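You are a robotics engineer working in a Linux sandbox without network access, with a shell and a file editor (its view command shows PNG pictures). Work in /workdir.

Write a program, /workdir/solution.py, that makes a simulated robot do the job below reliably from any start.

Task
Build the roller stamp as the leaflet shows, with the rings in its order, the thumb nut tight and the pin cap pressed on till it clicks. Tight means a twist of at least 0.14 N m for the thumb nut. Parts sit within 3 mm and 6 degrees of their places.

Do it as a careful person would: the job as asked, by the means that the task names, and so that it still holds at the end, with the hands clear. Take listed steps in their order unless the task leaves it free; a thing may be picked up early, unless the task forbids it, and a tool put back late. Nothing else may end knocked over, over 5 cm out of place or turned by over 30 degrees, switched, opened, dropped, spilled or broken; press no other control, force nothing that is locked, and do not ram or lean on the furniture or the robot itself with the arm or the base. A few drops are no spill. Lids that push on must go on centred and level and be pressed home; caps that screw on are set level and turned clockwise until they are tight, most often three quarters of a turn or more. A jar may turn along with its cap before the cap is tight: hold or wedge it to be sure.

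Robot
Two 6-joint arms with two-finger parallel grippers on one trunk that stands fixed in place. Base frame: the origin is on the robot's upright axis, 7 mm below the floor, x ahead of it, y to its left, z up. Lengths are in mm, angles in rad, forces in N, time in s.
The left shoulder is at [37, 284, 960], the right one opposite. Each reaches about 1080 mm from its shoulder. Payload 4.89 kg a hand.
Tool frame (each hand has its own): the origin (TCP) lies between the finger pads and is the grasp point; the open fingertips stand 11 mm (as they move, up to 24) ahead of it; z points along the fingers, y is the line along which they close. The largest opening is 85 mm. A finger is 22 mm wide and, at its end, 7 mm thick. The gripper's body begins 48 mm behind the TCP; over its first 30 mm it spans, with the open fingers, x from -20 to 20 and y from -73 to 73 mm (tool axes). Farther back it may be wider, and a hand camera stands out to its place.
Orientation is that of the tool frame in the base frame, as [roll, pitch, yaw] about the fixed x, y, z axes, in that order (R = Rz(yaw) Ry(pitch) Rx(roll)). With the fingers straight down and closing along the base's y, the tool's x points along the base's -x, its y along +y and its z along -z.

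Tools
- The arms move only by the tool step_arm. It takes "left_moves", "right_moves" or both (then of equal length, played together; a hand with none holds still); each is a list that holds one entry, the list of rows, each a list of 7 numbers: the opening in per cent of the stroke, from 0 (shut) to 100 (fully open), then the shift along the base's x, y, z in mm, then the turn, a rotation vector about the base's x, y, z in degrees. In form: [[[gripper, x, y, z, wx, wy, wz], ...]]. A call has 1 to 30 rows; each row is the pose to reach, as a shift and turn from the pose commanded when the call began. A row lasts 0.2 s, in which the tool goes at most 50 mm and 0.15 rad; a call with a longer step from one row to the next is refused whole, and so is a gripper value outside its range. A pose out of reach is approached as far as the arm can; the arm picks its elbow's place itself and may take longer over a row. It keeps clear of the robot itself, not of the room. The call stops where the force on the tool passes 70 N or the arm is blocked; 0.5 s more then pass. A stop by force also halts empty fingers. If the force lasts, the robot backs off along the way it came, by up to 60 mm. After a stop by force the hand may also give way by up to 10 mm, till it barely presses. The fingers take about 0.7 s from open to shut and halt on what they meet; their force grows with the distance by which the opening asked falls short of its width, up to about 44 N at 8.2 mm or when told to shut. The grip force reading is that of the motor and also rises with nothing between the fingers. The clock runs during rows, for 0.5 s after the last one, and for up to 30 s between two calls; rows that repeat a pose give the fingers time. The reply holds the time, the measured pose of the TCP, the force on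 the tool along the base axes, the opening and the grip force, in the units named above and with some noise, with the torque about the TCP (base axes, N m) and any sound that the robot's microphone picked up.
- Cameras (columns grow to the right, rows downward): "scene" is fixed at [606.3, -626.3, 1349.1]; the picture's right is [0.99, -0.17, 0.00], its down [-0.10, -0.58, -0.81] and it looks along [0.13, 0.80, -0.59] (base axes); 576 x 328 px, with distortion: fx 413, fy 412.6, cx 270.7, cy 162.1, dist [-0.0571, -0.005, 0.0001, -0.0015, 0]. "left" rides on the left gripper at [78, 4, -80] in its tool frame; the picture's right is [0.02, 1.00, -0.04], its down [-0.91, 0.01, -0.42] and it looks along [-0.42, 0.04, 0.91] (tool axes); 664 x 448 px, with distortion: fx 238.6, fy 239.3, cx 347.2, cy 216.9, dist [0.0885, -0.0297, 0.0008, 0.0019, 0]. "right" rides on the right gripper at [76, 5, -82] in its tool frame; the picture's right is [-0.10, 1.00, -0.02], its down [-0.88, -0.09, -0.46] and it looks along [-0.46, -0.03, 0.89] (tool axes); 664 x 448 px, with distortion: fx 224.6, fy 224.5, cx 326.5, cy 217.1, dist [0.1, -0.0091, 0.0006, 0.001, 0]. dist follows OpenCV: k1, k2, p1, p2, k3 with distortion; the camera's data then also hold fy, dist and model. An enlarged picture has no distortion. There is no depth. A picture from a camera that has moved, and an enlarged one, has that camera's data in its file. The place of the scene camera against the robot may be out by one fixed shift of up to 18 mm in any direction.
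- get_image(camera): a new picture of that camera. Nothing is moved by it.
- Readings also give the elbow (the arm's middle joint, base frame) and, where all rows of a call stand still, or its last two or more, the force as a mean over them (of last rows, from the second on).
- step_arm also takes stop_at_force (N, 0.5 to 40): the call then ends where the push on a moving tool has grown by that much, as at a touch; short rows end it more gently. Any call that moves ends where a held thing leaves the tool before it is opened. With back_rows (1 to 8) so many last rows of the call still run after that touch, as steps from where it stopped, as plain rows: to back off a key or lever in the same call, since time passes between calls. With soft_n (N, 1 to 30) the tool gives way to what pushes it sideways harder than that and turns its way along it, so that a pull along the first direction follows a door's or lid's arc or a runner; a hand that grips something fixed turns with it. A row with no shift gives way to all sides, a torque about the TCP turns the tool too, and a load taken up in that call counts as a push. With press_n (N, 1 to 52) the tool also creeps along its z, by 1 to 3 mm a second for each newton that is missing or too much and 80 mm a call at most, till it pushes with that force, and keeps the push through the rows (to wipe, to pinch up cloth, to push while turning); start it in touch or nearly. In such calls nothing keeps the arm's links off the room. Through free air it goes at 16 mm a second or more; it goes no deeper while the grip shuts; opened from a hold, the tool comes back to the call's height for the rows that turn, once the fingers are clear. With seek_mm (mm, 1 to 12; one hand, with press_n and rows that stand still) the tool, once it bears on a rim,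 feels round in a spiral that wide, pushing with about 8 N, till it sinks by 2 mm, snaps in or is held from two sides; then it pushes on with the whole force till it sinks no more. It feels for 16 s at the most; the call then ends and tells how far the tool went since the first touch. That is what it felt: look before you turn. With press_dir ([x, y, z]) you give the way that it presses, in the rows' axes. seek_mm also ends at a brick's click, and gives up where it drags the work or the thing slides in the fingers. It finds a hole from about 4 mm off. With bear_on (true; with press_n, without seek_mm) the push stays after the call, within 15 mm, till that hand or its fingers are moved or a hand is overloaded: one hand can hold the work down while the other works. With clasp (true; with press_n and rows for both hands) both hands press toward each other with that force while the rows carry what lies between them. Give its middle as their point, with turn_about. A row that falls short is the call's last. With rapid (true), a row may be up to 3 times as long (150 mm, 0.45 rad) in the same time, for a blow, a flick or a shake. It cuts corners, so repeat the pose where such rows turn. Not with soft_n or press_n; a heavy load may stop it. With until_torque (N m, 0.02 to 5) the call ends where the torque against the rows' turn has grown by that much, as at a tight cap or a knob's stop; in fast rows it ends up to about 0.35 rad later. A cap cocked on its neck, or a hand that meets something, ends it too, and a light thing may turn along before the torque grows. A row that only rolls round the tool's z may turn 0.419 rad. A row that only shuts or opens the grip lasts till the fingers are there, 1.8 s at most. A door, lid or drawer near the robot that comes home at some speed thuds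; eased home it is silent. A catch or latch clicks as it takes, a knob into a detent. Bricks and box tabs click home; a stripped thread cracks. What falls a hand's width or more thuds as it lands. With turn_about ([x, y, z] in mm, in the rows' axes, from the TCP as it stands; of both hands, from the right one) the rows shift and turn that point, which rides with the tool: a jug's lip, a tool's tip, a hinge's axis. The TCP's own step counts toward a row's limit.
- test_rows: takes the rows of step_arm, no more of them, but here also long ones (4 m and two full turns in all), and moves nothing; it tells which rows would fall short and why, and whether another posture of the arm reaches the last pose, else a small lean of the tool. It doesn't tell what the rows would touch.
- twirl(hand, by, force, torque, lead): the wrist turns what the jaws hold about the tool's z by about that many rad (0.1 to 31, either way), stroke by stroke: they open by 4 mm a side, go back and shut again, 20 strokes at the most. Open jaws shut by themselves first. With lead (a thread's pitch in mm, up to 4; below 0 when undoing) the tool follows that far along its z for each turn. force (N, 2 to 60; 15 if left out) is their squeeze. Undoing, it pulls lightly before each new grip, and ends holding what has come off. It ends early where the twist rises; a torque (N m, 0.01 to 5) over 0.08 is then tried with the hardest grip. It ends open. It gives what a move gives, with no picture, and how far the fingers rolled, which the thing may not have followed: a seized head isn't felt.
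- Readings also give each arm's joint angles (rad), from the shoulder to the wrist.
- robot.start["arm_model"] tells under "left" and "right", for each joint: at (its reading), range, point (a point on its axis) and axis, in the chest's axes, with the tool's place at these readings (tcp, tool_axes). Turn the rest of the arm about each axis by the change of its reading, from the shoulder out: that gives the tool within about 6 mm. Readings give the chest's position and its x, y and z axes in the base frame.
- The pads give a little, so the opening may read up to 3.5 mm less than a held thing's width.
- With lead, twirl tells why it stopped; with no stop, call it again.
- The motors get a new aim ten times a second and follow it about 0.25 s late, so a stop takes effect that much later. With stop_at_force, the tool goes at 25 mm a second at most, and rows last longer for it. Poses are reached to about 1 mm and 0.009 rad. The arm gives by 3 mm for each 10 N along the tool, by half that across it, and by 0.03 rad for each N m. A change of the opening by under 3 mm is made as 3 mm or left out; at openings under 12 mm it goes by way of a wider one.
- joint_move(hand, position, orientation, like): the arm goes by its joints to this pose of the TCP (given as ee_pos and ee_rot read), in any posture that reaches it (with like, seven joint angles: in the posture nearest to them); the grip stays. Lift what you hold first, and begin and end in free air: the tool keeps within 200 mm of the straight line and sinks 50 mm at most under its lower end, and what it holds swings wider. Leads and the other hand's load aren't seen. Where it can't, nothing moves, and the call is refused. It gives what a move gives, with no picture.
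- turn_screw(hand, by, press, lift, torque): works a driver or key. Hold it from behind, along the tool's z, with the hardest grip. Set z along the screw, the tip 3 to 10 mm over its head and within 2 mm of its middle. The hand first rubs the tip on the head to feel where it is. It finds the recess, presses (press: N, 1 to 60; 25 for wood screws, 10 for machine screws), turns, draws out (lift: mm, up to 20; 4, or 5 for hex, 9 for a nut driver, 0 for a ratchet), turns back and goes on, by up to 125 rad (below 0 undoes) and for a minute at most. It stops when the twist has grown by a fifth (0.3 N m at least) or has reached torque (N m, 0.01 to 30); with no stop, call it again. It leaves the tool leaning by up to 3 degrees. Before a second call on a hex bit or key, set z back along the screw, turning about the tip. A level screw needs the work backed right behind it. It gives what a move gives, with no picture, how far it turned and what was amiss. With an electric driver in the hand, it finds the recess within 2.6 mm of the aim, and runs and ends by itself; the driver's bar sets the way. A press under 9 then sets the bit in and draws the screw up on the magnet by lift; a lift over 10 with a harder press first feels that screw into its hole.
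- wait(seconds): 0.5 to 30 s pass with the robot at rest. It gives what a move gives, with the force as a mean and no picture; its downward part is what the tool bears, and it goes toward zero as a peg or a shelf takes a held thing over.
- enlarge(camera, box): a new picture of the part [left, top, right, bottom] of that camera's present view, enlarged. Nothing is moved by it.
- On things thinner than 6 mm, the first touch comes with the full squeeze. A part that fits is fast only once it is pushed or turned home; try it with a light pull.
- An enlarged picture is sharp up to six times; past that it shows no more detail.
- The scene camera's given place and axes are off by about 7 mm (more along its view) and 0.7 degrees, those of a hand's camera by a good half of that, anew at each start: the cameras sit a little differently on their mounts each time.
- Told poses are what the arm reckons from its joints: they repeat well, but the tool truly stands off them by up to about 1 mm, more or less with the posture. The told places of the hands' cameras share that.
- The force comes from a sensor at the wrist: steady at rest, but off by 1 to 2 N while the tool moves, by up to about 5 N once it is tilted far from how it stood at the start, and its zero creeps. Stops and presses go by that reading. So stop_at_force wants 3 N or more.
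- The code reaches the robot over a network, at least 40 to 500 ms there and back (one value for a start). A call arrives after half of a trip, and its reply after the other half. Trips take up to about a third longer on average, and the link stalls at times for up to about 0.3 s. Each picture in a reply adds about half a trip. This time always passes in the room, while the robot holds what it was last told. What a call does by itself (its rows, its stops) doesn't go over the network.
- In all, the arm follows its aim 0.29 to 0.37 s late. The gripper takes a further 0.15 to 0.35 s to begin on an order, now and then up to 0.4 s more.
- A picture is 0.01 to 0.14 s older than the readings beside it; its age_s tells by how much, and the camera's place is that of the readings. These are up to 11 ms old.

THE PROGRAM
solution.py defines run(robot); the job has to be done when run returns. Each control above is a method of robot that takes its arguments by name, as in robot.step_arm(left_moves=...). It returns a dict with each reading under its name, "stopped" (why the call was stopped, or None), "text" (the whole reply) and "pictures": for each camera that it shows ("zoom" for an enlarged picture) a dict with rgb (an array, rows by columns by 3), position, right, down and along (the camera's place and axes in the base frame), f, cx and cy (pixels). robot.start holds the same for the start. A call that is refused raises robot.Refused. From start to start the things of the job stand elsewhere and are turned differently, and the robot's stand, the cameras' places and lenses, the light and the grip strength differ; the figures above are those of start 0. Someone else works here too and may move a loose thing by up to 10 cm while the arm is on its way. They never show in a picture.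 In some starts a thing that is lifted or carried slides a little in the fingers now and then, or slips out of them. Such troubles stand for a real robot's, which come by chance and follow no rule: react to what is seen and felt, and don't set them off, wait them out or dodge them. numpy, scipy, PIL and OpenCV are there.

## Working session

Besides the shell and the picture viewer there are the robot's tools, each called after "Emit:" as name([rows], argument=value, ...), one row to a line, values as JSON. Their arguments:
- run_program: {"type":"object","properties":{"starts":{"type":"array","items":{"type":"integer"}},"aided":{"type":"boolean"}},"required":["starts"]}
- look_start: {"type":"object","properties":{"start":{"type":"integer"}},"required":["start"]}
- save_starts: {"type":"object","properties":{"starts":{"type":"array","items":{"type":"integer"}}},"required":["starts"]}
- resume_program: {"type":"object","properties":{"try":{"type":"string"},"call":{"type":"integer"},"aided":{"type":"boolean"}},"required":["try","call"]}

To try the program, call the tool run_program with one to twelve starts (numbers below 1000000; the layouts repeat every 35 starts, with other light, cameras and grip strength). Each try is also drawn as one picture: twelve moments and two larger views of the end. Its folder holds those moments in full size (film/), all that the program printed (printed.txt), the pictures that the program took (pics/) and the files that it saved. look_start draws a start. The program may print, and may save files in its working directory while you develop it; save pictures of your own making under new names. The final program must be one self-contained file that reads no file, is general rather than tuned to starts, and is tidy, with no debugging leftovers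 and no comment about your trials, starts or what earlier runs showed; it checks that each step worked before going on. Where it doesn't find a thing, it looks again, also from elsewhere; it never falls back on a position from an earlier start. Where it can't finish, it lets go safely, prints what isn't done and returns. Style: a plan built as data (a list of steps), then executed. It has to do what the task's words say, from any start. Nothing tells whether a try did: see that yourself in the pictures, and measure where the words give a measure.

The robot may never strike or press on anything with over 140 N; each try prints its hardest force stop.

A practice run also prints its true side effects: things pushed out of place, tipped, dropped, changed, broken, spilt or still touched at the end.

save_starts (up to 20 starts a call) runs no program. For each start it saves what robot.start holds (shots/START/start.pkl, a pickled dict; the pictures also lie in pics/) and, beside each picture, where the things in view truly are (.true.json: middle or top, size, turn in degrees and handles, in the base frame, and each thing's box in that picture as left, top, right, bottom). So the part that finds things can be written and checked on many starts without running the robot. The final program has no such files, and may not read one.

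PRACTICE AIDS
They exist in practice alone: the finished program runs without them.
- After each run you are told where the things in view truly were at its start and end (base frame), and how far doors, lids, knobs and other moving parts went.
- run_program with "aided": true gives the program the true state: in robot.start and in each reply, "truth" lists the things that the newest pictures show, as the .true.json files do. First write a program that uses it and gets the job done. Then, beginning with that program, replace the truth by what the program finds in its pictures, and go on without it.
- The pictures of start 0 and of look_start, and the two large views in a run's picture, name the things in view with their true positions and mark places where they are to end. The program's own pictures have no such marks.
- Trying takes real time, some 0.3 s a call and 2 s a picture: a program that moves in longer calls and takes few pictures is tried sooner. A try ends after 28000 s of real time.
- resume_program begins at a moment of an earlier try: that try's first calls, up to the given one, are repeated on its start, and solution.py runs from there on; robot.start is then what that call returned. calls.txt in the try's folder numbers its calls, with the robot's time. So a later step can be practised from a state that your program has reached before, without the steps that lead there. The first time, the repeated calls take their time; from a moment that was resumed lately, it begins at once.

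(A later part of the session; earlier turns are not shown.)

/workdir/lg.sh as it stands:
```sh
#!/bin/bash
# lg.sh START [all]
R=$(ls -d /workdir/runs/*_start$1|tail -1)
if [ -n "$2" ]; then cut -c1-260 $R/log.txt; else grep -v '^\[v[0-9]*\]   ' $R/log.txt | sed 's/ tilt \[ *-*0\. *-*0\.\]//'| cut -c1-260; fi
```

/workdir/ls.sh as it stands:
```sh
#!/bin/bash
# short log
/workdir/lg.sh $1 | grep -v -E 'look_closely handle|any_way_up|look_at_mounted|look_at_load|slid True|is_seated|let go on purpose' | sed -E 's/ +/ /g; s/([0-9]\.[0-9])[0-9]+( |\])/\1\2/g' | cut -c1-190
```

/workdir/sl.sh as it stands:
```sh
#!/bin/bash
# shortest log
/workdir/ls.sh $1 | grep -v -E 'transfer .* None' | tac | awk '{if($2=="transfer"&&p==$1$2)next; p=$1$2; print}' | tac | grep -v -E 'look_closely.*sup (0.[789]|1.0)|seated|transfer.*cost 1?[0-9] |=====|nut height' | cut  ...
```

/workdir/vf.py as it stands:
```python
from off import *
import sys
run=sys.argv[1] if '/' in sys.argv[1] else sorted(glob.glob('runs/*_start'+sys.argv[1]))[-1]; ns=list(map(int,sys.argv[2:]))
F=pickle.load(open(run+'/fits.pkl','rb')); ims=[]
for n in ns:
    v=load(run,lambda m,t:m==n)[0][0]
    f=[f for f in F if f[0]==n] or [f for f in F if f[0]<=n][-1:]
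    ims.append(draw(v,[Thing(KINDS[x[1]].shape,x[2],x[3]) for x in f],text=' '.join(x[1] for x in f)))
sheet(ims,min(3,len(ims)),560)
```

Emit:
run_program(starts=[140,143,144,146,147,149,150,151], aided=true)

```text
start 140: the program ran to its end; ended at 749 s after 418 calls; force stops 0; side effects: none; picture: runs/028_start140/film.png
truly, at the start (base frame, mm): roller stamp handle middle [785.0, 118.0, 783.0], turned -98.0 degrees; roller hub middle [724.0, -76.0, 770.0], turned -22.0 degrees; blue bone ring middle [800.0, -161.0, 752.0], turned -101.0 degrees; red heart ring middle [650.0, 242.0, 752.0], turned 44.0 degrees; yellow paw ring middle [658.0, 96.0, 752.0], turned -71.0 degrees; green dot ring middle [670.0, -125.0, 752.0], turned -122.0 degrees; side disc middle [875.0, 190.0, 750.0], turned -114.0 degrees; ink roller middle [635.0, 172.0, 771.0], turned -89.0 degrees; thumb nut middle [677.0, -200.0, 753.0], turned -117.0 degrees; pin cap middle [885.0, 46.0, 753.0], turned -37.0 degrees; battery lamp middle [663.0, 329.0, 782.0], turned -94.0 degrees; light box case middle [779.0, 465.0, 793.0], turned -87.0 degrees; light box lid middle [850.0, 308.0, 762.0], turned -73.0 degrees; red kennel layer middle [658.0, 602.0, 792.0], turned -85.0 degrees; green grass layer middle [687.0, 604.0, 792.0], turned -85.0 degrees; teal tree layer middle [716.0, 606.0, 792.0], turned -85.0 degrees
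truly, at the end (base frame, mm): roller stamp handle middle [748.0, 71.0, 783.0], turned -87.0 degrees; blue bone ring middle [750.0, 41.0, 763.0], turned -27.0 degrees; red heart ring middle [750.0, 41.0, 774.0], turned 33.0 degrees; yellow paw ring middle [750.0, 41.0, 785.0], turned -147.0 degrees; green dot ring middle [750.0, 41.0, 795.0], turned -147.0 degrees; side disc middle [750.0, 41.0, 804.0], turned -141.0 degrees; ink roller middle [752.0, 5.0, 778.0], turned -161.0 degrees; thumb nut middle [750.0, 42.0, 816.0], turned -25.0 degrees; pin cap middle [752.0, 5.0, 810.0], turned -96.0 degrees; battery lamp middle [663.0, 329.0, 782.0], turned -94.0 degrees; red kennel layer middle [658.0, 602.0, 792.0], turned -85.0 degrees; light box case middle [779.0, 465.0, 793.0], turned -87.0 degrees; green grass layer middle [687.0, 604.0, 792.0], turned -85.0 degrees; teal tree layer middle [716.0, 606.0, 792.0], turned -85.0 degrees; white diffuser middle [745.0, 609.0, 792.0], turned -85.0 degrees; brown dog layer middle [774.0, 611.0, 792.0], turned -85.0 degrees
The thumb nut took a twist of 0.21 N m.
The roller stamp is built, with its rings in the order blue, red, yellow, green.

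start 143: the program ran to its end; ended at 781 s after 422 calls; force stops 0; side effects: none; picture: runs/028_start143/film.png
truly, at the start (base frame, mm): roller stamp handle middle [878.0, -43.0, 782.0], turned -20.0 degrees; roller hub middle [906.0, 64.0, 768.0], turned -76.0 degrees; blue bone ring middle [811.0, -93.0, 748.0], turned -68.0 degrees; green dot ring middle [714.0, -84.0, 748.0], turned 19.0 degrees; yellow paw ring middle [906.0, 161.0, 748.0], turned 48.0 degrees; red heart ring middle [841.0, 137.0, 748.0], turned -79.0 degrees; side disc middle [954.0, -183.0, 747.0], turned -23.0 degrees; ink roller middle [932.0, -123.0, 769.0], turned -6.0 degrees; thumb nut middle [810.0, -196.0, 750.0], turned 30.0 degrees; pin cap middle [785.0, 165.0, 750.0], turned -24.0 degrees; battery lamp middle [793.0, 316.0, 778.0], turned -109.0 degrees; light box lid middle [920.0, 285.0, 757.0], turned -94.0 degrees
truly, at the end (base frame, mm): roller stamp handle middle [738.0, 42.0, 782.0], turned -71.0 degrees; roller hub middle [747.0, 11.0, 776.0], turned -60.0 degrees; blue bone ring middle [748.0, 11.0, 761.0], turned 59.0 degrees; green dot ring middle [747.0, 11.0, 772.0], turned -60.0 degrees; yellow paw ring middle [747.0, 11.0, 784.0], turned -60.0 degrees; red heart ring middle [747.0, 12.0, 795.0], turned -120.0 degrees; side disc middle [748.0, 12.0, 805.0], turned 21.0 degrees; ink roller middle [760.0, -26.0, 777.0], turned 94.0 degrees; thumb nut middle [748.0, 12.0, 818.0], turned 15.0 degrees; pin cap middle [760.0, -26.0, 811.0], turned -86.0 degrees; battery lamp middle [793.0, 316.0, 778.0], turned -109.0 degrees; red kennel layer middle [723.0, 590.0, 787.0], turned -86.0 degrees; green grass layer middle [752.0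, 592.0, 787.0], turned -86.0 degrees; teal tree layer middle [781.0, 594.0, 787.0], turned -86.0 degrees; white diffuser middle [809.0, 596.0, 787.0], turned -86.0 degrees; yellow baby t-shirt middle [869.0, -421.0, 765.0], its own corners (two of the hem, then the upper outer ends) [[841.0, -468.0, 744.0], [812.0, -407.0, 744.0], [841.0, -373.0, 743.0], [934.0, -501.0, 743.0]], the middle of its top edge [862.0, -392.0, 772.0], 28% lying open
The thumb nut took a twist of 0.23 N m.
The roller stamp is built, with its rings in the order blue, green, yellow, red.

start 144: the program ran to its end; ended at 668 s after 386 calls; force stops 0; side effects: none; picture: runs/028_start144/film.png
truly, at the start (base frame, mm): roller stamp handle middle [755.0, 5.0, 786.0], turned -80.0 degrees; roller hub middle [661.0, 217.0, 772.0], turned -95.0 degrees; blue bone ring middle [845.0, 22.0, 752.0], turned -31.0 degrees; red heart ring middle [865.0, 120.0, 752.0], turned 24.0 degrees; yellow paw ring middle [818.0, -168.0, 752.0], turned -66.0 degrees; green dot ring middle [897.0, -80.0, 752.0], turned 177.0 degrees; side disc middle [651.0, -138.0, 750.0], turned 99.0 degrees; ink roller middle [690.0, -36.0, 773.0], turned 1.0 degrees; thumb nut middle [637.0, 87.0, 754.0], turned -107.0 degrees; pin cap middle [658.0, 31.0, 754.0], turned 106.0 degrees; battery lamp middle [622.0, 318.0, 782.0], turned -91.0 degrees; yellow baby t-shirt middle [832.0, -426.0, 769.0], its own corners (two of the hem, then the upper outer ends) [[807.0, -474.0, 748.0], [774.0, -416.0, 748.0], [800.0, -379.0, 747.0], [902.0, -501.0, 747.0]], the middle of its top edge [823.0, -397.0, 776.0], 28% lying open; light box case middle [752.0, 424.0, 793.0], turned -73.0 degrees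; light box lid middle [827.0, 262.0, 761.0], turned -96.0 degrees
truly, at the end (base frame, mm): roller stamp handle middle [743.0, 61.0, 786.0], turned -81.0 degrees; blue bone ring middle [747.0, 29.0, 765.0], turned -136.0 degrees; red heart ring middle [748.0, 29.0, 776.0], turned -76.0 degrees; yellow paw ring middle [748.0, 29.0, 788.0], turned -16.0 degrees; green dot ring middle [748.0, 29.0, 800.0], turned -136.0 degrees; side disc middle [748.0, 29.0, 810.0], turned 84.0 degrees; ink roller middle [755.0, -10.0, 781.0], turned -55.0 degrees; thumb nut middle [748.0, 29.0, 823.0], turned -118.0 degrees; pin cap middle [755.0, -10.0, 816.0], turned 176.0 degrees; light box case middle [752.0, 424.0, 793.0], turned -73.0 degrees; yellow baby t-shirt middle [832.0, -426.0, 769.0], its own corners (two of the hem, then the upper outer ends) [[807.0, -474.0, 748.0], [774.0, -416.0, 748.0], [800.0, -379.0, 747.0], [902.0, -501.0, 747.0]], the middle of its top edge [823.0, -397.0, 776.0], 28% lying open; light box lid middle [827.0, 262.0, 761.0], turned -96.0 degrees
The thumb nut took a twist of 0.24 N m.
Setback in the step 'set the pin cap on the pin': the pin cap does not sit in its place.
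The roller stamp is built, with its rings in the order blue, red, yellow, green.

start 146: the program ran to its end; ended at 1118 s after 552 calls; force stops 0; side effects: none; picture: runs/028_start146/film.png
truly, at the start (base frame, mm): roller stamp handle middle [794.0, -40.0, 783.0], turned -108.0 degrees; roller hub middle [795.0, 94.0, 769.0], turned 69.0 degrees; red heart ring middle [634.0, -261.0, 750.0], turned 22.0 degrees; blue bone ring middle [783.0, -169.0, 750.0], turned -169.0 degrees; yellow paw ring middle [705.0, 78.0, 750.0], turned 125.0 degrees; green dot ring middle [759.0, -303.0, 750.0], turned -74.0 degrees; side disc middle [864.0, -88.0, 748.0], turned 169.0 degrees; ink roller middle [696.0, -191.0, 770.0], turned -50.0 degrees; thumb nut middle [876.0, 24.0, 751.0], turned 142.0 degrees; pin cap middle [619.0, -180.0, 751.0], turned 81.0 degrees; battery lamp middle [736.0, 188.0, 780.0], turned -138.0 degrees; light box lid middle [851.0, 205.0, 759.0], turned -94.0 degrees
truly, at the end (base frame, mm): roller stamp handle middle [670.0, -59.0, 783.0], turned -81.0 degrees; red heart ring middle [674.0, -91.0, 762.0], turned 119.0 degrees; blue bone ring middle [675.0, -91.0, 774.0], turned 120.0 degrees; yellow paw ring middle [675.0, -91.0, 786.0], turned 59.0 degrees; green dot ring middle [675.0, -91.0, 797.0], turned -1.0 degrees; side disc middle [675.0, -90.0, 807.0], turned -132.0 degrees; ink roller middle [681.0, -130.0, 779.0], turned -140.0 degrees; thumb nut middle [675.0, -91.0, 820.0], turned -32.0 degrees; pin cap middle [681.0, -130.0, 813.0], turned 171.0 degrees; red kennel layer middle [723.0, 521.0, 789.0], turned -88.0 degrees; green grass layer middle [752.0, 522.0, 789.0], turned -88.0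 degrees; yellow baby t-shirt middle [778.0, -502.0, 766.0], its own corners (two of the hem, then the upper outer ends) [[747.0, -547.0, 746.0], [721.0, -485.0, 746.0], [752.0, -452.0, 745.0], [839.0, -585.0, 745.0]], the middle of its top edge [772.0, -472.0, 774.0], 28% lying open; teal tree layer middle [781.0, 523.0, 789.0], turned -88.0 degrees; battery lamp middle [736.0, 188.0, 780.0], turned -138.0 degrees; white diffuser middle [810.0, 524.0, 789.0], turned -88.0 degrees; brown dog layer middle [839.0, 525.0, 789.0], turned -88.0 degrees
Setback in the step 'put ring 4 on the hub': the right hand was stopped: stopped in row 1 (right hand): the held thing left the tool; the commanded pose is now the measured one.
Setback in the step 'set the thumb nut on the thread': the left hand was stopped: stopped in row 3 (left hand): the held thing left the tool; the commanded pose is now the measured one.
The thumb nut took a twist of 0.25 N m.
Setback in the step 'set the pin cap on the pin': the pin cap does not sit in its place.
The roller stamp is built, with its rings in the order red, blue, yellow, green.

start 147: the program ran to its end; ended at 903 s after 390 calls; force stops 0; side effects: none; picture: runs/028_start147/film.png
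truly, at the start (base frame, mm): roller stamp handle middle [725.0, -101.0, 771.0], turned -7.0 degrees; roller hub middle [752.0, 62.0, 757.0], turned -109.0 degrees; green dot ring middle [723.0, -168.0, 737.0], turned 147.0 degrees; red heart ring middle [908.0, -175.0, 737.0], turned -25.0 degrees; yellow paw ring middle [877.0, 33.0, 737.0], turned 71.0 degrees; blue bone ring middle [651.0, -371.0, 737.0], turned -101.0 degrees; side disc middle [620.0, -222.0, 736.0], turned 46.0 degrees; ink roller middle [679.0, -276.0, 758.0], turned 132.0 degrees; thumb nut middle [614.0, -119.0, 739.0], turned 25.0 degrees; pin cap middle [743.0, 235.0, 739.0], turned -176.0 degrees; battery lamp middle [651.0, 207.0, 766.0], turned -110.0 degrees; yellow baby t-shirt middle [774.0, -537.0, 754.0], its own corners (two of the hem, then the upper outer ends) [[743.0, -582.0, 733.0], [717.0, -519.0, 733.0], [748.0, -487.0, 732.0], [834.0, -620.0, 732.0]], the middle of its top edge [769.0, -507.0, 761.0], 28% lying open
truly, at the end (base frame, mm): roller stamp handle middle [689.0, -19.0, 771.0], turned -59.0 degrees; green dot ring middle [706.0, -46.0, 750.0], turned -120.0 degrees; red heart ring middle [706.0, -47.0, 761.0], turned -60.0 degrees; yellow paw ring middle [705.0, -47.0, 773.0], turned 0.0 degrees; blue bone ring middle [706.0, -47.0, 785.0], turned -120.0 degrees; side disc middle [705.0, -47.0, 795.0], turned 31.0 degrees; ink roller middle [726.0, -81.0, 766.0], turned 77.0 degrees; thumb nut middle [706.0, -47.0, 807.0], turned 152.0 degrees; pin cap middle [726.0, -81.0, 800.0], turned 118.0 degrees; battery lamp middle [651.0, 207.0, 766.0], turned -110.0 degrees; yellow baby t-shirt middle [774.0, -537.0, 754.0], its own corners (two of the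 hem, then the upper outer ends) [[743.0, -582.0, 733.0], [717.0, -519.0, 733.0], [748.0, -487.0, 732.0], [834.0, -620.0, 732.0]], the middle of its top edge [769.0, -507.0, 761.0], 28% lying open; brown dog layer middle [826.0, 473.0, 775.0], turned -90.0 degrees; panel rack middle [812.0, 473.0, 741.0], turned -90.0 degrees; clear pane middle [854.0, 473.0, 775.0], turned -90.0 degrees; light box case middle [869.0, 324.0, 776.0], turned -84.0 degrees; yellow fence layer middle [882.0, 473.0, 775.0], turned -90.0 degrees
The thumb nut took a twist of 0.22 N m.
The roller stamp is built, with its rings in the order green, red, yellow, blue.

start 149: the program ran to its end; ended at 1221 s after 631 calls; force stops 0; side effects: none; picture: runs/028_start149/film.png
truly, at the start (base frame, mm): roller stamp handle middle [785.0, 149.0, 780.0], turned -69.0 degrees; roller hub middle [861.0, 10.0, 766.0], turned 40.0 degrees; red heart ring middle [884.0, 81.0, 746.0], turned 123.0 degrees; green dot ring middle [678.0, 224.0, 746.0], turned -22.0 degrees; yellow paw ring middle [699.0, -56.0, 746.0], turned 94.0 degrees; blue bone ring middle [866.0, 166.0, 746.0], turned -95.0 degrees; side disc middle [646.0, 90.0, 744.0], turned -110.0 degrees; ink roller middle [699.0, 335.0, 767.0], turned 51.0 degrees; thumb nut middle [824.0, 312.0, 747.0], turned 47.0 degrees; pin cap middle [743.0, 293.0, 747.0], turned 72.0 degrees; battery lamp middle [660.0, 382.0, 776.0], turned -120.0 degrees; light box lid middle [810.0, 412.0, 755.0], turned -81.0 degrees; light box case middle [759.0, 578.0, 786.0], turned -84.0 degrees; yellow baby t-shirt middle [851.0, -284.0, 762.0], its own corners (two of the hem, then the upper outer ends) [[829.0, -334.0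, 741.0], [793.0, -277.0, 741.0], [817.0, -239.0, 741.0], [926.0, -355.0, 741.0]], the middle of its top edge [841.0, -255.0, 770.0], 28% lying open
truly, at the end (base frame, mm): roller stamp handle middle [747.0, 72.0, 780.0], turned -77.0 degrees; red heart ring middle [754.0, 40.0, 759.0], turned 180.0 degrees; green dot ring middle [754.0, 40.0, 770.0], turned -120.0 degrees; yellow paw ring middle [754.0, 39.0, 782.0], turned 60.0 degrees; blue bone ring middle [754.0, 39.0, 794.0], turned -120.0 degrees; side disc middle [755.0, 40.0, 804.0], turned -133.0 degrees; ink roller middle [764.0, 1.0, 775.0], turned 26.0 degrees; thumb nut middle [755.0, 40.0, 817.0], turned -66.0 degrees; pin cap middle [764.0, 1.0, 810.0], turned -38.0 degrees; battery lamp middle [660.0, 382.0, 776.0], turned -120.0 degrees; light box case middle [759.0, 578.0, 786.0], turned -84.0 degrees; light box lid middle [810.0, 412.0, 755.0], turned -81.0 degrees; red kennel layer middle [596.0, 694.0, 785.0], turned -72.0 degrees; green grass layer middle [623.0, 703.0, 785.0], turned -72.0 degrees; yellow baby t-shirt middle [851.0, -284.0, 762.0], its own corners (two of the hem, then the upper outer ends) [[829.0, -334.0, 741.0], [793.0, -277.0, 741.0], [817.0, -239.0, 741.0], [926.0, -355.0, 741.0]], the middle of its top edge [841.0, -255.0, 770.0], 28% lying open; teal tree layer middle [651.0, 712.0, 785.0], turned -72.0 degrees
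Setback in the step 'put ring 1 on the hub': the left hand was stopped: stopped in row 6 (left hand): the held thing left the tool; the commanded pose is now the measured one.
Setback in the step 'put ring 2 on the hub': the green ring is no longer where it was.
The thumb nut took a twist of 0.19 N m.
Setback in the step 'put the ink roller on the pin': the left hand was stopped: stopped in row 7 (left hand): the held thing left the tool; the commanded pose is now the measured one.
Setback in the step 'put the ink roller on the pin': the left hand was stopped: stopped in row 5 (left hand): the held thing left the tool; the commanded pose is now the measured one.
The roller stamp is built, with its rings in the order red, green, yellow, blue.

start 150: the program ran to its end; ended at 793 s after 428 calls; force stops 0; side effects: none; picture: runs/028_start150/film.png
truly, at the start (base frame, mm): roller stamp handle middle [834.0, -25.0, 773.0], turned -112.0 degrees; roller hub middle [709.0, 151.0, 759.0], turned -56.0 degrees; red heart ring middle [695.0, -71.0, 741.0], turned 4.0 degrees; blue bone ring middle [717.0, 54.0, 741.0], turned 0.0 degrees; yellow paw ring middle [904.0, -163.0, 741.0], turned 15.0 degrees; green dot ring middle [895.0, -86.0, 741.0], turned -93.0 degrees; side disc middle [735.0, -229.0, 740.0], turned -135.0 degrees; ink roller middle [633.0, 68.0, 760.0], turned -65.0 degrees; thumb nut middle [912.0, -16.0, 743.0], turned 27.0 degrees; pin cap middle [842.0, 101.0, 743.0], turned -90.0 degrees; battery lamp middle [653.0, 218.0, 771.0], turned -97.0 degrees; yellow baby t-shirt middle [852.0, -491.0, 758.0], its own corners (two of the hem, then the upper outer ends) [[826.0, -539.0, 737.0], [795.0, -480.0, 737.0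], [822.0, -444.0, 737.0], [921.0, -568.0, 737.0]], the middle of its top edge [844.0, -462.0, 766.0], 28% lying open; red kennel layer middle [671.0, 504.0, 781.0], turned -75.0 degrees; light box case middle [856.0, 378.0, 782.0], turned -64.0 degrees; green grass layer middle [699.0, 512.0, 781.0], turned -75.0 degrees; light box lid middle [887.0, 196.0, 751.0], turned -95.0 degrees
truly, at the end (base frame, mm): roller stamp handle middle [765.0, -61.0, 773.0], turned 89.0 degrees; roller hub middle [766.0, -30.0, 767.0], turned -136.0 degrees; red heart ring middle [765.0, -30.0, 753.0], turned 43.0 degrees; blue bone ring middle [766.0, -30.0, 764.0], turned -17.0 degrees; yellow paw ring middle [765.0, -30.0, 775.0], turned 43.0 degrees; green dot ring middle [765.0, -30.0, 785.0], turned -16.0 degrees; side disc middle [765.0, -31.0, 795.0], turned -76.0 degrees; ink roller middle [766.0, 7.0, 768.0], turned -7.0 degrees; thumb nut middle [766.0, -30.0, 807.0], turned 94.0 degrees; pin cap middle [767.0, 7.0, 800.0], turned -106.0 degrees; red kennel layer middle [671.0, 504.0, 781.0], turned -75.0 degrees; green grass layer middle [699.0, 512.0, 781.0], turned -75.0 degrees; battery lamp middle [653.0, 218.0, 771.0], turned -97.0 degrees; teal tree layer middle [727.0, 519.0, 781.0], turned -75.0 degrees; white diffuser middle [755.0, 526.0, 781.0], turned -75.0 degrees; brown dog layer middle [783.0, 534.0, 781.0], turned -75.0 degrees
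Setback in the step 'put ring 1 on the hub': the red ring is no longer where it was.
The thumb nut took a twist of 0.20 N m.
The roller stamp is built, with its rings in the order red, blue, yellow, green.

start 151: the program ran to its end; ended at 728 s after 389 calls; force stops 0; side effects: none; picture: runs/028_start151/film.png
truly, at the start (base frame, mm): roller stamp handle middle [814.0, 223.0, 780.0], turned 0.0 degrees; roller hub middle [752.0, 27.0, 766.0], turned 134.0 degrees; red heart ring middle [850.0, 120.0, 746.0], turned -78.0 degrees; blue bone ring middle [670.0, -122.0, 746.0], turned 175.0 degrees; yellow paw ring middle [883.0, -35.0, 746.0], turned 16.0 degrees; green dot ring middle [752.0, 115.0, 746.0], turned -168.0 degrees; side disc middle [650.0, 51.0, 744.0], turned 1.0 degrees; ink roller middle [855.0, 63.0, 767.0], turned 6.0 degrees; thumb nut middle [617.0, 248.0, 747.0], turned 13.0 degrees; pin cap middle [688.0, 130.0, 747.0], turned 97.0 degrees; battery lamp middle [642.0, 352.0, 777.0], turned -46.0 degrees; yellow baby t-shirt middle [818.0, -344.0, 762.0], its own corners (two of the hem, then the upper outer ends) [[794.0, -393.0, 742.0], [759.0, -335.0, 742.0], [785.0, -298.0, 741.0], [890.0, -417.0, 741.0]], the middle of its top edge [808.0, -316.0, 770.0], 28% lying open; light box lid middle [797.0, 352.0, 755.0], turned -99.0 degrees; light box case middle [768.0, 519.0, 787.0], turned -92.0 degrees
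truly, at the end (base frame, mm): roller stamp handle middle [613.0, 159.0, 780.0], turned -60.0 degrees; red heart ring middle [629.0, 131.0, 759.0], turned -59.0 degrees; blue bone ring middle [629.0, 132.0, 770.0], turned -179.0 degrees; yellow paw ring middle [629.0, 131.0, 782.0], turned 1.0 degrees; green dot ring middle [629.0, 131.0, 793.0], turned -180.0 degrees; side disc middle [629.0, 131.0, 804.0], turned 31.0 degrees; ink roller middle [650.0, 97.0, 775.0], turned -37.0 degrees; thumb nut middle [630.0, 131.0, 816.0], turned -65.0 degrees; pin cap middle [650.0, 97.0, 809.0], turned 36.0 degrees; battery lamp middle [642.0, 352.0, 777.0], turned -46.0 degrees; light box case middle [768.0, 519.0, 787.0], turned -92.0 degrees; light box lid middle [797.0, 352.0, 755.0], turned -99.0 degrees; yellow baby t-shirt middle [818.0, -344.0, 762.0], its own corners (two of the hem, then the upper outer ends) [[794.0, -393.0, 742.0], [759.0, -335.0, 742.0], [785.0, -298.0, 741.0], [890.0, -417.0, 741.0]], the middle of its top edge [808.0, -316.0, 770.0], 28% lying open
The thumb nut took a twist of 0.24 N m.
The roller stamp is built, with its rings in the order red, blue, yellow, green.
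```

```bash
cd /workdir; for s in 144 146; do echo "--- $s"; ./lg.sh $s | sed -n '/===== 12/,$p' | cut -c1-200; done
```

```text
--- 144
[v84] ===== 12 set the pin cap on the pin call 329 real 793
[v84] transfer pin cap ('right', '[657.04  30.15 773.9 ] yaw -159.5', '[753.64  -9.27 837.28] yaw -90.0 tilt [0. 0.]', 'w15 cost 4 awk 0.1 4.3')
[v85] look_closely pin cap [657.03  30.87 747.28] yaw 5.5  sup 0.884  TRUE [658.  31.] z [746.0, 761.0] yaw 106.0
[v86] look_closely pin cap [656.9   30.83 747.59] yaw 5.5  sup 0.891  TRUE [658.  31.] z [746.0, 761.0] yaw 106.0
[v87] look_closely handle [748.43  28.68 748.1 ] yaw -81.0  sup 0.685  TRUE [748.08  28.91] z [746.0, 826.0] yaw -81.0
[v88] look_at_mounted handle [747.98  28.76 749.78] yaw -81.0  sup 0.955  TRUE [748.08  28.91] z [746.0, 826.0] yaw -81.0
[v89] look_at_load pin cap [753.79  17.1  844.85] yaw 74.8 tilt [-0.03 -0.27]  sup 0.714 in hand [ 1.1   0.03 27.05] TRUE [754.  18.] z [843.0, 858.0] yaw 176.0
[v89] slid True [-0.14 -0.11 -0.45]
[v90] look_closely handle [748.32  28.44 748.58] yaw -81.0  sup 0.608  TRUE [748.08  28.91] z [746.0, 826.0] yaw -81.0
[v91] is_seated pin cap [753.64 -12.84 811.68] yaw -0.0 tilt [ 1.27 -0.68]  sup 0.394  TRUE [754. -10.] z [810.0, 824.0] yaw 175.0
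[v91] seated False [ 1.98 -1.14  1.02]
[v91] PRINT Setback in the step 'set the pin cap on the pin': the pin cap does not sit in its place.
[v92] look_closely handle [747.3   28.27 748.8 ] yaw -81.0  sup 0.612  TRUE [748.08  28.91] z [746.0, 826.0] yaw -81.0
[v93] is_seated pin cap [753.88 -10.48 810.85] yaw 0.0 tilt [-0.54  0.47]  sup 0.78  TRUE [754. -10.] z [810.0, 824.0] yaw 175.0
[v93] seated True [-0.21  0.39  0.02]
[v93] ===== 13 press the pin cap on till it clicks call 364 real 839
[v94] look_closely handle [747.27  28.32 748.8 ] yaw -80.9  sup 0.66  TRUE [748.08  28.91] z [746.0, 826.0] yaw -81.0
[v95] look_at_mounted pin cap [753.3  -10.42 812.22] yaw 0.1  sup 0.809  TRUE [754. -10.] z [810.0, 824.0] yaw 175.0
[v96] look_closely handle [747.65  28.41 748.49] yaw -80.7  sup 0.684  TRUE [748.08  28.91] z [746.0, 826.0] yaw -81.0
[v97] look_at_mounted pin cap [753.86 -10.54 810.63] yaw 0.3  sup 0.826  TRUE [755. -10.] z [808.0, 823.0] yaw 176.0
[v97] ===== 14 take the hands away call 382 real 875
[v97] PRINT The roller stamp is built, with its rings in the order blue, red, yellow, green.
--- 146
[v134] ===== 12 set the pin cap on the pin call 499 real 1282
[v134] transfer pin cap ('right', '[ 619.27 -179.91  773.02] yaw -171.3', '[ 681.56 -129.53  833.77] yaw -90.0 tilt [0. 0.]', 'w15 cost 2 awk 0.0 2.5')
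[v135] look_closely pin cap [ 618.9  -186.1   745.42] yaw 8.7  sup 0.859  TRUE [ 619. -186.] z [744.0, 759.0] yaw 90.0
[v136] look_closely pin cap [ 618.91 -186.08  745.28] yaw 8.7  sup 0.873  TRUE [ 619. -186.] z [744.0, 759.0] yaw 90.0
[v137] look_closely handle [674.64 -91.16 745.83] yaw -80.6  sup 0.676  TRUE [675.02 -90.72] z [744.0, 823.0] yaw -81.0
[v138] look_at_mounted handle [674.51 -90.65 747.54] yaw -80.4  sup 0.949  TRUE [675.02 -90.72] z [744.0, 823.0] yaw -81.0
[v139] look_at_load pin cap [ 681.96 -101.39  841.12] yaw 89.9 tilt [-0.32 -0.2 ]  sup 0.661 in hand [ 0.69 -0.01 26.88] TRUE [ 682. -102.] z [840.0, 855.0] yaw 171.0 tilt 1
[v139] slid True [ 0.03 -0.09  2.01]
[v140] look_closely handle [674.75 -90.91 746.78] yaw -80.7  sup 0.664  TRUE [675.02 -90.72] z [744.0, 823.0] yaw -81.0
[v141] is_seated pin cap [ 680.95 -130.72  809.83] yaw 0.0 tilt [0.1  0.79]  sup 0.5  TRUE [ 681. -129.] z [807.0, 821.0] yaw 171.0
[v141] seated False [ 1.06 -0.27  1.51]
[v141] PRINT Setback in the step 'set the pin cap on the pin': the pin cap does not sit in its place.
[v142] look_closely handle [674.54 -91.22 746.67] yaw -80.7  sup 0.659  TRUE [675.02 -90.72] z [744.0, 823.0] yaw -81.0
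[v143] is_seated pin cap [ 680.94 -129.61  808.97] yaw 0.0 tilt [-0.36  0.06]  sup 0.858  TRUE [ 681. -129.] z [807.0, 821.0] yaw 171.0
[v143] seated True [-0.25  0.1   0.79]
[v143] ===== 13 press the pin cap on till it clicks call 529 real 1320
[v144] look_closely handle [674.56 -91.2  746.58] yaw -80.6  sup 0.719  TRUE [675.02 -90.72] z [744.0, 823.0] yaw -81.0
[v145] look_at_mounted pin cap [ 680.73 -129.48  809.39] yaw 0.1  sup 0.839  TRUE [ 681. -129.] z [807.0, 821.0] yaw 171.0
[v146] look_closely handle [674.86 -90.98 746.48] yaw -81.0  sup 0.711  TRUE [675.02 -90.72] z [744.0, 823.0] yaw -81.0
[v147] look_at_mounted pin cap [ 681.09 -129.61  807.87] yaw -0.3  sup 0.845  TRUE [ 681. -130.] z [806.0, 820.0] yaw 171.0
[v147] ===== 14 take the hands away call 548 real 1361
[v147] PRINT The roller stamp is built, with its rings in the order red, blue, yellow, green.
```

```bash
cd /workdir && for s in 140 143 147 149 150; do echo "--- $s"; ./sl.sh $s | grep -v -E 'stock|PRINT The'; done
```

```text
--- 140
[v78] twist 0.2 grip 21.1 23.9
--- 143
[v14] transfer handle ('right', '[850.8 -33.8 770.7] yaw 159.6', '[729.3 71.8 769.8] yaw 110.0 tilt [0. 0.]', 'w26 cost 20 awk 4.3 2.5')
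[v17] transfer hub ('left', '[902.2 63.7 793.4] yaw 164.5 tilt [ 9.5 -2.6]', '[747.2 240. 792.7] yaw 180.0 tilt [ 9.9 -0. ]', 'w18 cost 23 awk 2.9 1.3')
[v54] transfer side disc ('right', '[ 953.1 -183.8 768.9] yaw -135.0 tilt [7.0 7.0]', '[ 839.7 -270.0 768.3 ] yaw -165.0 tilt [9.6 2.5]', 'w40 cost 33 awk 10.0 1.5')
[v81] twist 0.2 grip 36.6 42.0
--- 147
[v38] transfer yellow ring ('right', '[874.2 30.1 756.1] yaw -129.6 tilt [6.3 7.6]', '[761.7 44.4 756.0] yaw -170.0 tilt [9.8 1.7]', 'w48 cost 20 awk 3.9 1.5')
[v79] twist 0.2 grip 27.5 29.3
--- 149
[v17] transfer hub ('right', '[858.8 8.4 792.0] yaw -139.1 tilt [7.5 6.5]', '[792.2 -90. 791.2] yaw 180.0 tilt [ 9.9 -0. ]', 'w18 cost 20 awk 3.1 1.6')
[v26] transfer red ring ('left', '[880.0 81.7 764.8] yaw 167.6 tilt [ 9.7 -2.1]', '[776.9 211.1 764.7] yaw 160.0 tilt [ 9.3 -3.4 ]', 'w48 cost 20 awk 2.2 1.5')
[v30] PRINT Setback in the step 'put ring 1 on the hub': the left hand was stopped: stopped in row 6 (left hand): the held thing left the tool; the commanded pose is now 
[v40] inspect red ring spot [672. 75. 762.6] score 0.7 middle [673.0 69.1 751.7 ] tilt 12.9 foot 740.2 TRUE [673. 69.] z [737.0, 765.0] yaw -165.0 tilt 12
[v50] look_closely green ring [678.3 231.5 740.6] yaw 38.1 sup 0.0 TRUE [633. 290.] z [740.0, 752.0] yaw -20.0
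[v50] PRINT Setback in the step 'put ring 2 on the hub': the green ring is no longer where it was.
[v58] inspect green ring spot [636. 282. 762.6] score 0.8 middle [633.0 290.4 746.5] tilt 0.0 foot 740.6 TRUE [633. 290.] z [740.0, 752.0] yaw -20.0
[v84] slid False [-0.2 0.8 8. ]
[v108] twist 0.1 grip 21.7 25.7
[v110] PRINT Setback in the step 'put the ink roller on the pin': the left hand was stopped: stopped in row 7 (left hand): the held thing left the tool; the commanded pos
[v120] inspect ink roller spot [858. 171. 762.6] score 0.7 middle [865.0 172.9 753.3] tilt 89.3 foot 740.2 TRUE [865. 172.] z [738.0, 768.0] yaw -167.0 tilt 90
[v120] transfer ink roller ('left', '[859.6 195.3 764.3] yaw -76.4 tilt [ 10.3 -42.6]', '[814.6 183.2 790.3] yaw 162.5 tilt [ 34.6 -10.9]', 'w24 cost 26 awk 8.3 5.1')
[v122] PRINT Setback in the step 'put the ink roller on the pin': the left hand was stopped: stopped in row 5 (left hand): the held thing left the tool; the commanded pos
[v132] inspect ink roller spot [858. 186. 756.6] score 0.7 middle [861.3 189.1 753.3 ] tilt 89.1 foot 740.0 TRUE [861. 188.] z [738.0, 767.0] yaw -168.0 tilt 90
[v132] transfer ink roller ('left', '[856.7 209.9 766.0] yaw -77.5 tilt [ 7.9 -35.9]', '[812.9 182.8 788.7] yaw 166.6 tilt [42.1 -9.9]', 'w24 cost 25 awk 7.0 6.2')
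[v139] slid False [ 0.4 0.1 23.6]
--- 150
[v14] transfer handle ('right', '[842.2 -0.3 764.4] yaw -110.7', '[765. -86.6 763.4] yaw 90.0 tilt [0. 0.]', 'w26 cost 22 awk 3.0 2.1')
[v26] look_closely red ring [694.7 -71. 738.1] yaw 3.8 sup 0.4 TRUE [ 690. -165.] z [736.0, 747.0] yaw 4.0
[v26] PRINT Setback in the step 'put ring 1 on the hub': the red ring is no longer where it was.
[v34] inspect red ring spot [ 687. -162. 752.5] score 0.6 middle [ 689.8 -165.5 741.9 ] tilt 0.0 foot 736.5 TRUE [ 690. -165.] z [736.0, 747.0] yaw 4.0
[v71] transfer thumb nut ('left', '[907.0 -15.1 763.9] yaw 161.8 tilt [18.6 -6.1 ]', '[775.5 76.2 763.9] yaw 165.0 tilt [18.9 -5.0]', 'w25 cost 23 awk 4.2 2.5')
[v90] twist 0.1 grip 19.0 19.1
[v90] transfer ink roller ('right', '[632.2 67. 787.9] yaw -149.2', '[765.1 6. 797.4] yaw -90.0 tilt [0. 0.]', 'w24 cost 31 awk 0.0 31.2')
```

```bash
cd /workdir && python vf.py 144 90 91 93; cp m2.png m1.png;  ./lg.sh 149 all | grep -E '^\[v(8[1-7]|13[7-9]|14[0-2])\]' | cut -c1-200
```

```text
[v81] look_closely side disc [643.95  90.96 741.34] yaw -0.0 tilt [0. 0.]  sup 0.995  TRUE [644.  90.] z [740.0, 748.0] yaw -110.0
[v81]   #294  l [39.9  0.   0.   0.   0.   0.   0. ]  -> [643.9  90.4 765.7] F [ 0.1 -0.2  0.6] Tz 0.02 w 42.9 
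[v81]   #295  l [39.9  0.   0.  97.8 -0.  -0.   0. ]  -> [643.6  90.5 863.6] F [-0.3 -0.3  0. ] Tz 0.01 w 42.9 
[v81]   #296  l [ 39.9 130.6 -60.   -0.1  -0.2   0.  -14.6]  -> [774.3  31.7 863.4] F [-0.6 -0.4  0.2] Tz 0.01 w 42.9 
[v82] look_closely handle [749.55  44.54 742.43] yaw -69.5 tilt [-0. -0.]  sup 0.671  TRUE [749.31  44.93] z [740.0, 821.0] yaw -70.0
[v83] look_at_mounted handle [750.41  43.44 741.1 ] yaw -69.3 tilt [-0. -0.]  sup 0.571  TRUE [749.31  44.93] z [740.0, 821.0] yaw -70.0
[v84] look_at_load side disc [774.58  31.47 838.85] yaw -14.8 tilt [-0.54  0.55]  sup 0.926 in hand [-0.18  0.03 24.55] TRUE [775.  31.] z [837.0, 846.0] yaw -125.0 tilt 1
[v84]   #300  l [ 39.9 -23.9  11.7   0.    0.5   0.5   0. ]  -> [751.   41.9 863.7] F [-0.1  0.1  0.1] Tz -0.01 w 42.9 
[v84]   #301  l [ 39.9  -0.6   1.5 -12.6  -0.3  -0.1   0.1]  -> [750.3  44.1 851. ] F [-0.4  0.3  0.3] Tz 0.01 w 42.9 
[v84]   #302  l [39.9  0.1 -0.7  0.1  0.4  0.1  0.1]  -> [750.3  43.8 850.9] F [ 0.1 -0.2  0.1] Tz 0.01 w 42.9 
[v84]   #303  l [39.9  0.   0.   0.   0.   0.   0. ] {'press_n': 6, 'press_dir': [0, 0, -1]} -> [750.2  43.6 834.4] F [-1.   2.9  5.8] Tz 0.01 w 42.9 
[v84]   #304  l [39.9  0.   0.   0.   0.   0.   0. ] {'press_n': 6, 'press_dir': [0, 0, -1]} -> [750.1  43.7 834.2] F [-1.2  2.8  5.4] Tz 0.02 w 42.9 
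[v84]   #305  l [39.9  0.   0.   0.   0.   0.  -0. ] {'press_n': 5} -> [750.3  43.9 833.9] F [-2.4  3.9  5. ] Tz 0.01 w 42.9 
[v84]   #306  l [39.9  0.   0.   0.   0.   0.   0. ] {'press_n': 6, 'press_dir': [0, 0, -1]} -> [750.1  44.  833.7] F [-1.   2.7  6.5] Tz 0.01 w 42.9 
[v84] slid False [-0.28  0.83  8.  ]
[v84]   #307  l [39.9  0.   0.  31.7 -0.  -0.  -0. ]  -> [750.   43.4 862.5] F [0.  0.2 0. ] Tz 0.0 w 42.9 
[v84]   #308  l [39.9  0.1  0.6  2.9  0.1 -0.1 -0. ]  -> [750.1  44.  865.7] F [-0.1 -0.2 -0.3] Tz 0.01 w 42.9 
[v84]   #309  l [ 39.9  23.7 -13.5  -0.3  -0.6  -0.4   0. ]  -> [773.3  29.9 865.6] F [-0.5  0.1  0.5] Tz 0.01 w 42.9 
[v85] look_closely handle [749.91  44.05 741.87] yaw -69.8 tilt [-0. -0.]  sup 0.638  TRUE [749.31  43.93] z [740.0, 821.0] yaw -70.0
[v86] look_at_mounted handle [749.77  44.7  741.74] yaw -69.9 tilt [-0. -0.]  sup 0.655  TRUE [749.31  43.93] z [740.0, 821.0] yaw -70.0
[v87] look_at_load side disc [773.25  29.91 841.33] yaw -14.8 tilt [ 0.38 -0.11]  sup 0.921 in hand [ 0.09  0.02 24.27] TRUE [774.  29.] z [839.0, 848.0] yaw -125.0 tilt 1
[v87]   #313  l [ 39.9 -23.6  14.8   0.   -0.1  -0.4   0. ]  -> [749.9  45.3 865.6] F [ 0.4 -0.7  0.1] Tz 0.01 w 42.9 
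[v87]   #314  l [ 39.9  -0.2  -0.6 -14.2   0.    0.1   0.1]  -> [749.8  44.7 851.7] F [-0.2  0.   0.3] Tz 0.02 w 42.9 
[v87]   #315  l [39.9  0.   0.   0.   0.   0.   0. ] {'press_n': 6, 'press_dir': [0, 0, -1]} -> [750.   44.4 830.4] F [-0.4  0.   0.5] Tz 0.01 w 42.9 
[v87]   #316  l [39.9  0.   0.   0.   0.   0.   0. ] {'press_n': 6, 'press_dir': [0, 0, -1]} -> [750.   44.6 826.2] F [-1.   0.1  4.6] Tz 0.01 w 42.9 
[v87] slid True [ 0.42 -0.16  0.13]
[v87]   #317  l [59.9  0.   0.   0.   0.   0.   0. ]  -> [750.   44.6 826.3] F [ 0.  -0.3  0.5] Tz 0.01 w 50.8 
[v87]   #318  l [59.9  0.   0.  39.  -0.  -0.  -0. ]  -> [750.4  44.5 862.8] F [ 0.2  0.2 -0.1] Tz -0.01 w 50.8 
[v87]   #319  l [59.9 -0.4  0.1  2.5 -0.  -0.  -0. ]  -> [750.1  44.6 864.9] F [-0.3  0.1  0.1] Tz 0.0 w 50.8 
[v87]   #320  l [ 59.9  24.1 -14.5   0.4   0.3   0.6  -0. ]  -> [774.   29.6 865.8] F [-0.4 -0.1  0.1] Tz 0.01 w 50.8 
[v87]   #321  l [59.9  0.   0.   0.   0.   0.   0. ]  -> [774.2  30.1 866.1] F [0.  0.2 0.3] Tz 0.02 w 50.8 
[v137] look_closely handle [750.68  44.25 741.72] yaw -68.9 tilt [-0. -0.]  sup 0.73  TRUE [750.85  44.13] z [740.0, 821.0] yaw -69.0
[v138] look_at_mounted handle [751.33  43.04 740.37] yaw -69.2 tilt [-0. -0.]  sup 0.897  TRUE [750.85  44.13] z [740.0, 821.0] yaw -69.0
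[v139] look_at_load ink roller [772.61 -21.27 840.13] yaw 179.9 tilt [-0.08  1.1 ]  sup 0.926 in hand [-0.64  0.   54.17] TRUE [773. -21.] z [838.0, 893.0] yaw 25.0 tilt 179
[v139]   #566  l [19.7 -6.9 25.6  0.   1.1  0.1  0. ]  -> [765.6   5.2 895. ] F [-1.  -0.3 -0.9] Tz 0.0 w 25.5 
[v139]   #567  l [ 19.7   0.1  -0.1 -26.3  -0.1   0.   -0.1]  -> [765.6   4.7 869.2] F [-0.7 -0.4 -0.2] Tz 0.01 w 25.5 
[v139]   #568  l [19.7  0.   0.   0.   0.   0.   0. ] {'press_n': 6, 'press_dir': [0, 0, -1]} -> [766.2   5.3 866.2] F [-1.   1.9  5.5] Tz 0.01 w 25.5 
[v139]   #569  l [19.7  0.   0.   0.   0.   0.   0. ] {'press_n': 6, 'press_dir': [0, 0, -1]} -> [766.2   5.4 866. ] F [-1.4  1.9  5.8] Tz 0.01 w 25.5 
[v139]   #570  l [19.7  0.   0.   0.   0.   0.  -0. ] {'press_n': 5} -> [765.8   5.5 865.3] F [-0.4  1.9  4.2] Tz 0.0 w 25.5 
[v139]   #571  l [19.7  0.   0.   0.   0.   0.   0. ] {'press_n': 6, 'press_dir': [0, 0, -1]} -> [766.2   5.4 826.8] F [-2.   1.5  1.7] Tz 0.03 w 25.5 
[v139] slid False [ 0.42  0.19 23.68]
[v139]   #572  l [19.7  0.   0.  67.5  0.  -0.   0. ]  -> [765.9   5.1 893.9] F [-0.7  0.1 -0.3] Tz 0.01 w 25.5 
[v139]   #573  l [ 19.7   6.5 -25.5   0.4  -0.8  -0.3   0.2]  -> [772.8 -19.9 894.5] F [-0.7  0.1 -0.2] Tz 0.01 w 25.5 
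[v140] look_closely handle [751.2   43.08 741.93] yaw -68.7 tilt [-0. -0.]  sup 0.774  TRUE [750.85  43.13] z [740.0, 821.0] yaw -69.0
[v141] look_at_mounted handle [751.85  41.94 740.54] yaw -68.9 tilt [-0. -0.]  sup 0.899  TRUE [750.85  43.13] z [740.0, 821.0] yaw -69.0
[v142] look_at_load ink roller [772.91 -20.21 840.12] yaw 179.8 tilt [-0.1   0.26]  sup 0.928 in hand [-0.5  -0.01 54.38] TRUE [773. -21.] z [839.0, 893.0] yaw 25.0 tilt 180
[v142]   #577  l [19.7 -6.5 24.3  0.   0.3  0.1  0. ]  -> [765.6   3.8 894.1] F [-0.3 -0.2  0.4] Tz 0.0 w 25.5 
[v142]   #578  l [ 19.7   0.7   0.6 -25.    0.3   0.1   0. ]  -> [766.2   4.9 869.2] F [-0.2 -0.2 -0.1] Tz 0.02 w 25.5 
[v142]   #579  l [19.7  0.   0.   0.   0.   0.   0. ] {'press_n': 6, 'press_dir': [0, 0, -1]} -> [766.5   4.9 865.5] F [-1.8  0.4  5.8] Tz 0.02 w 25.5 
[v142]   #580  l [19.7  0.   0.   0.   0.   0.   0. ] {'press_n': 6, 'press_dir': [0, 0, -1]} -> [766.5   5.  822.6] F [-0.6 -0.6 -0.2] Tz 0.01 w 25.5 
[v142]   #581  l [19.7  0.   0.   0.   0.   0.   0. ] {'press_n': 7, 'press_dir': [0, 0, -1], 'seek_mm': 3} -> [763.3   2.  804. ] F [ 0.7 -5.3  5.1] Tz 0.02 w 25.5  the left tool went since the first
[v142]   #582  l [19.7  0.   0.   0.   0.   0.   0. ] {'press_n': 6, 'press_dir': [0, 0, -1]} -> [763.3   2.1 804. ] F [-0.1 -4.3  4.9] Tz 0.01 w 25.5 
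[v142] slid True [-2.99 -2.49  0.5 ]
[v142]   #583  l [39.4  0.   0.   0.   0.   0.   0. ]  -> [763.3   2.1 804. ] F [-0.5 -0.1 -0.1] Tz 0.02 w 33.6 
[v142]   #584  l [39.4  0.   0.  61.4 -0.   0.   0. ]  -> [762.9   4.  861.9] F [-0.4 -0.7 -0.3] Tz -0.01 w 33.6 
[v142]   #585  l [39.4  0.4 -1.9  3.5 -0.1 -0.2  0.5]  -> [763.2   2.6 866.4] F [-0.8  0.   0.1] Tz 0.0 w 33.6 
[v142]   #586  l [ 39.4  10.2 -24.1  -1.   -0.2   0.2  -0.1]  -> [773.1 -21.5 864.9] F [-1.1 -0.7 -0.2] Tz 0.02 w 33.6 
[v142]   #587  l [52.9  0.   0.   0.   0.   0.   0. ]  -> [773.2 -21.5 864.5] F [-0.6 -0.5  0. ] Tz 0.02 w 44.7 
```

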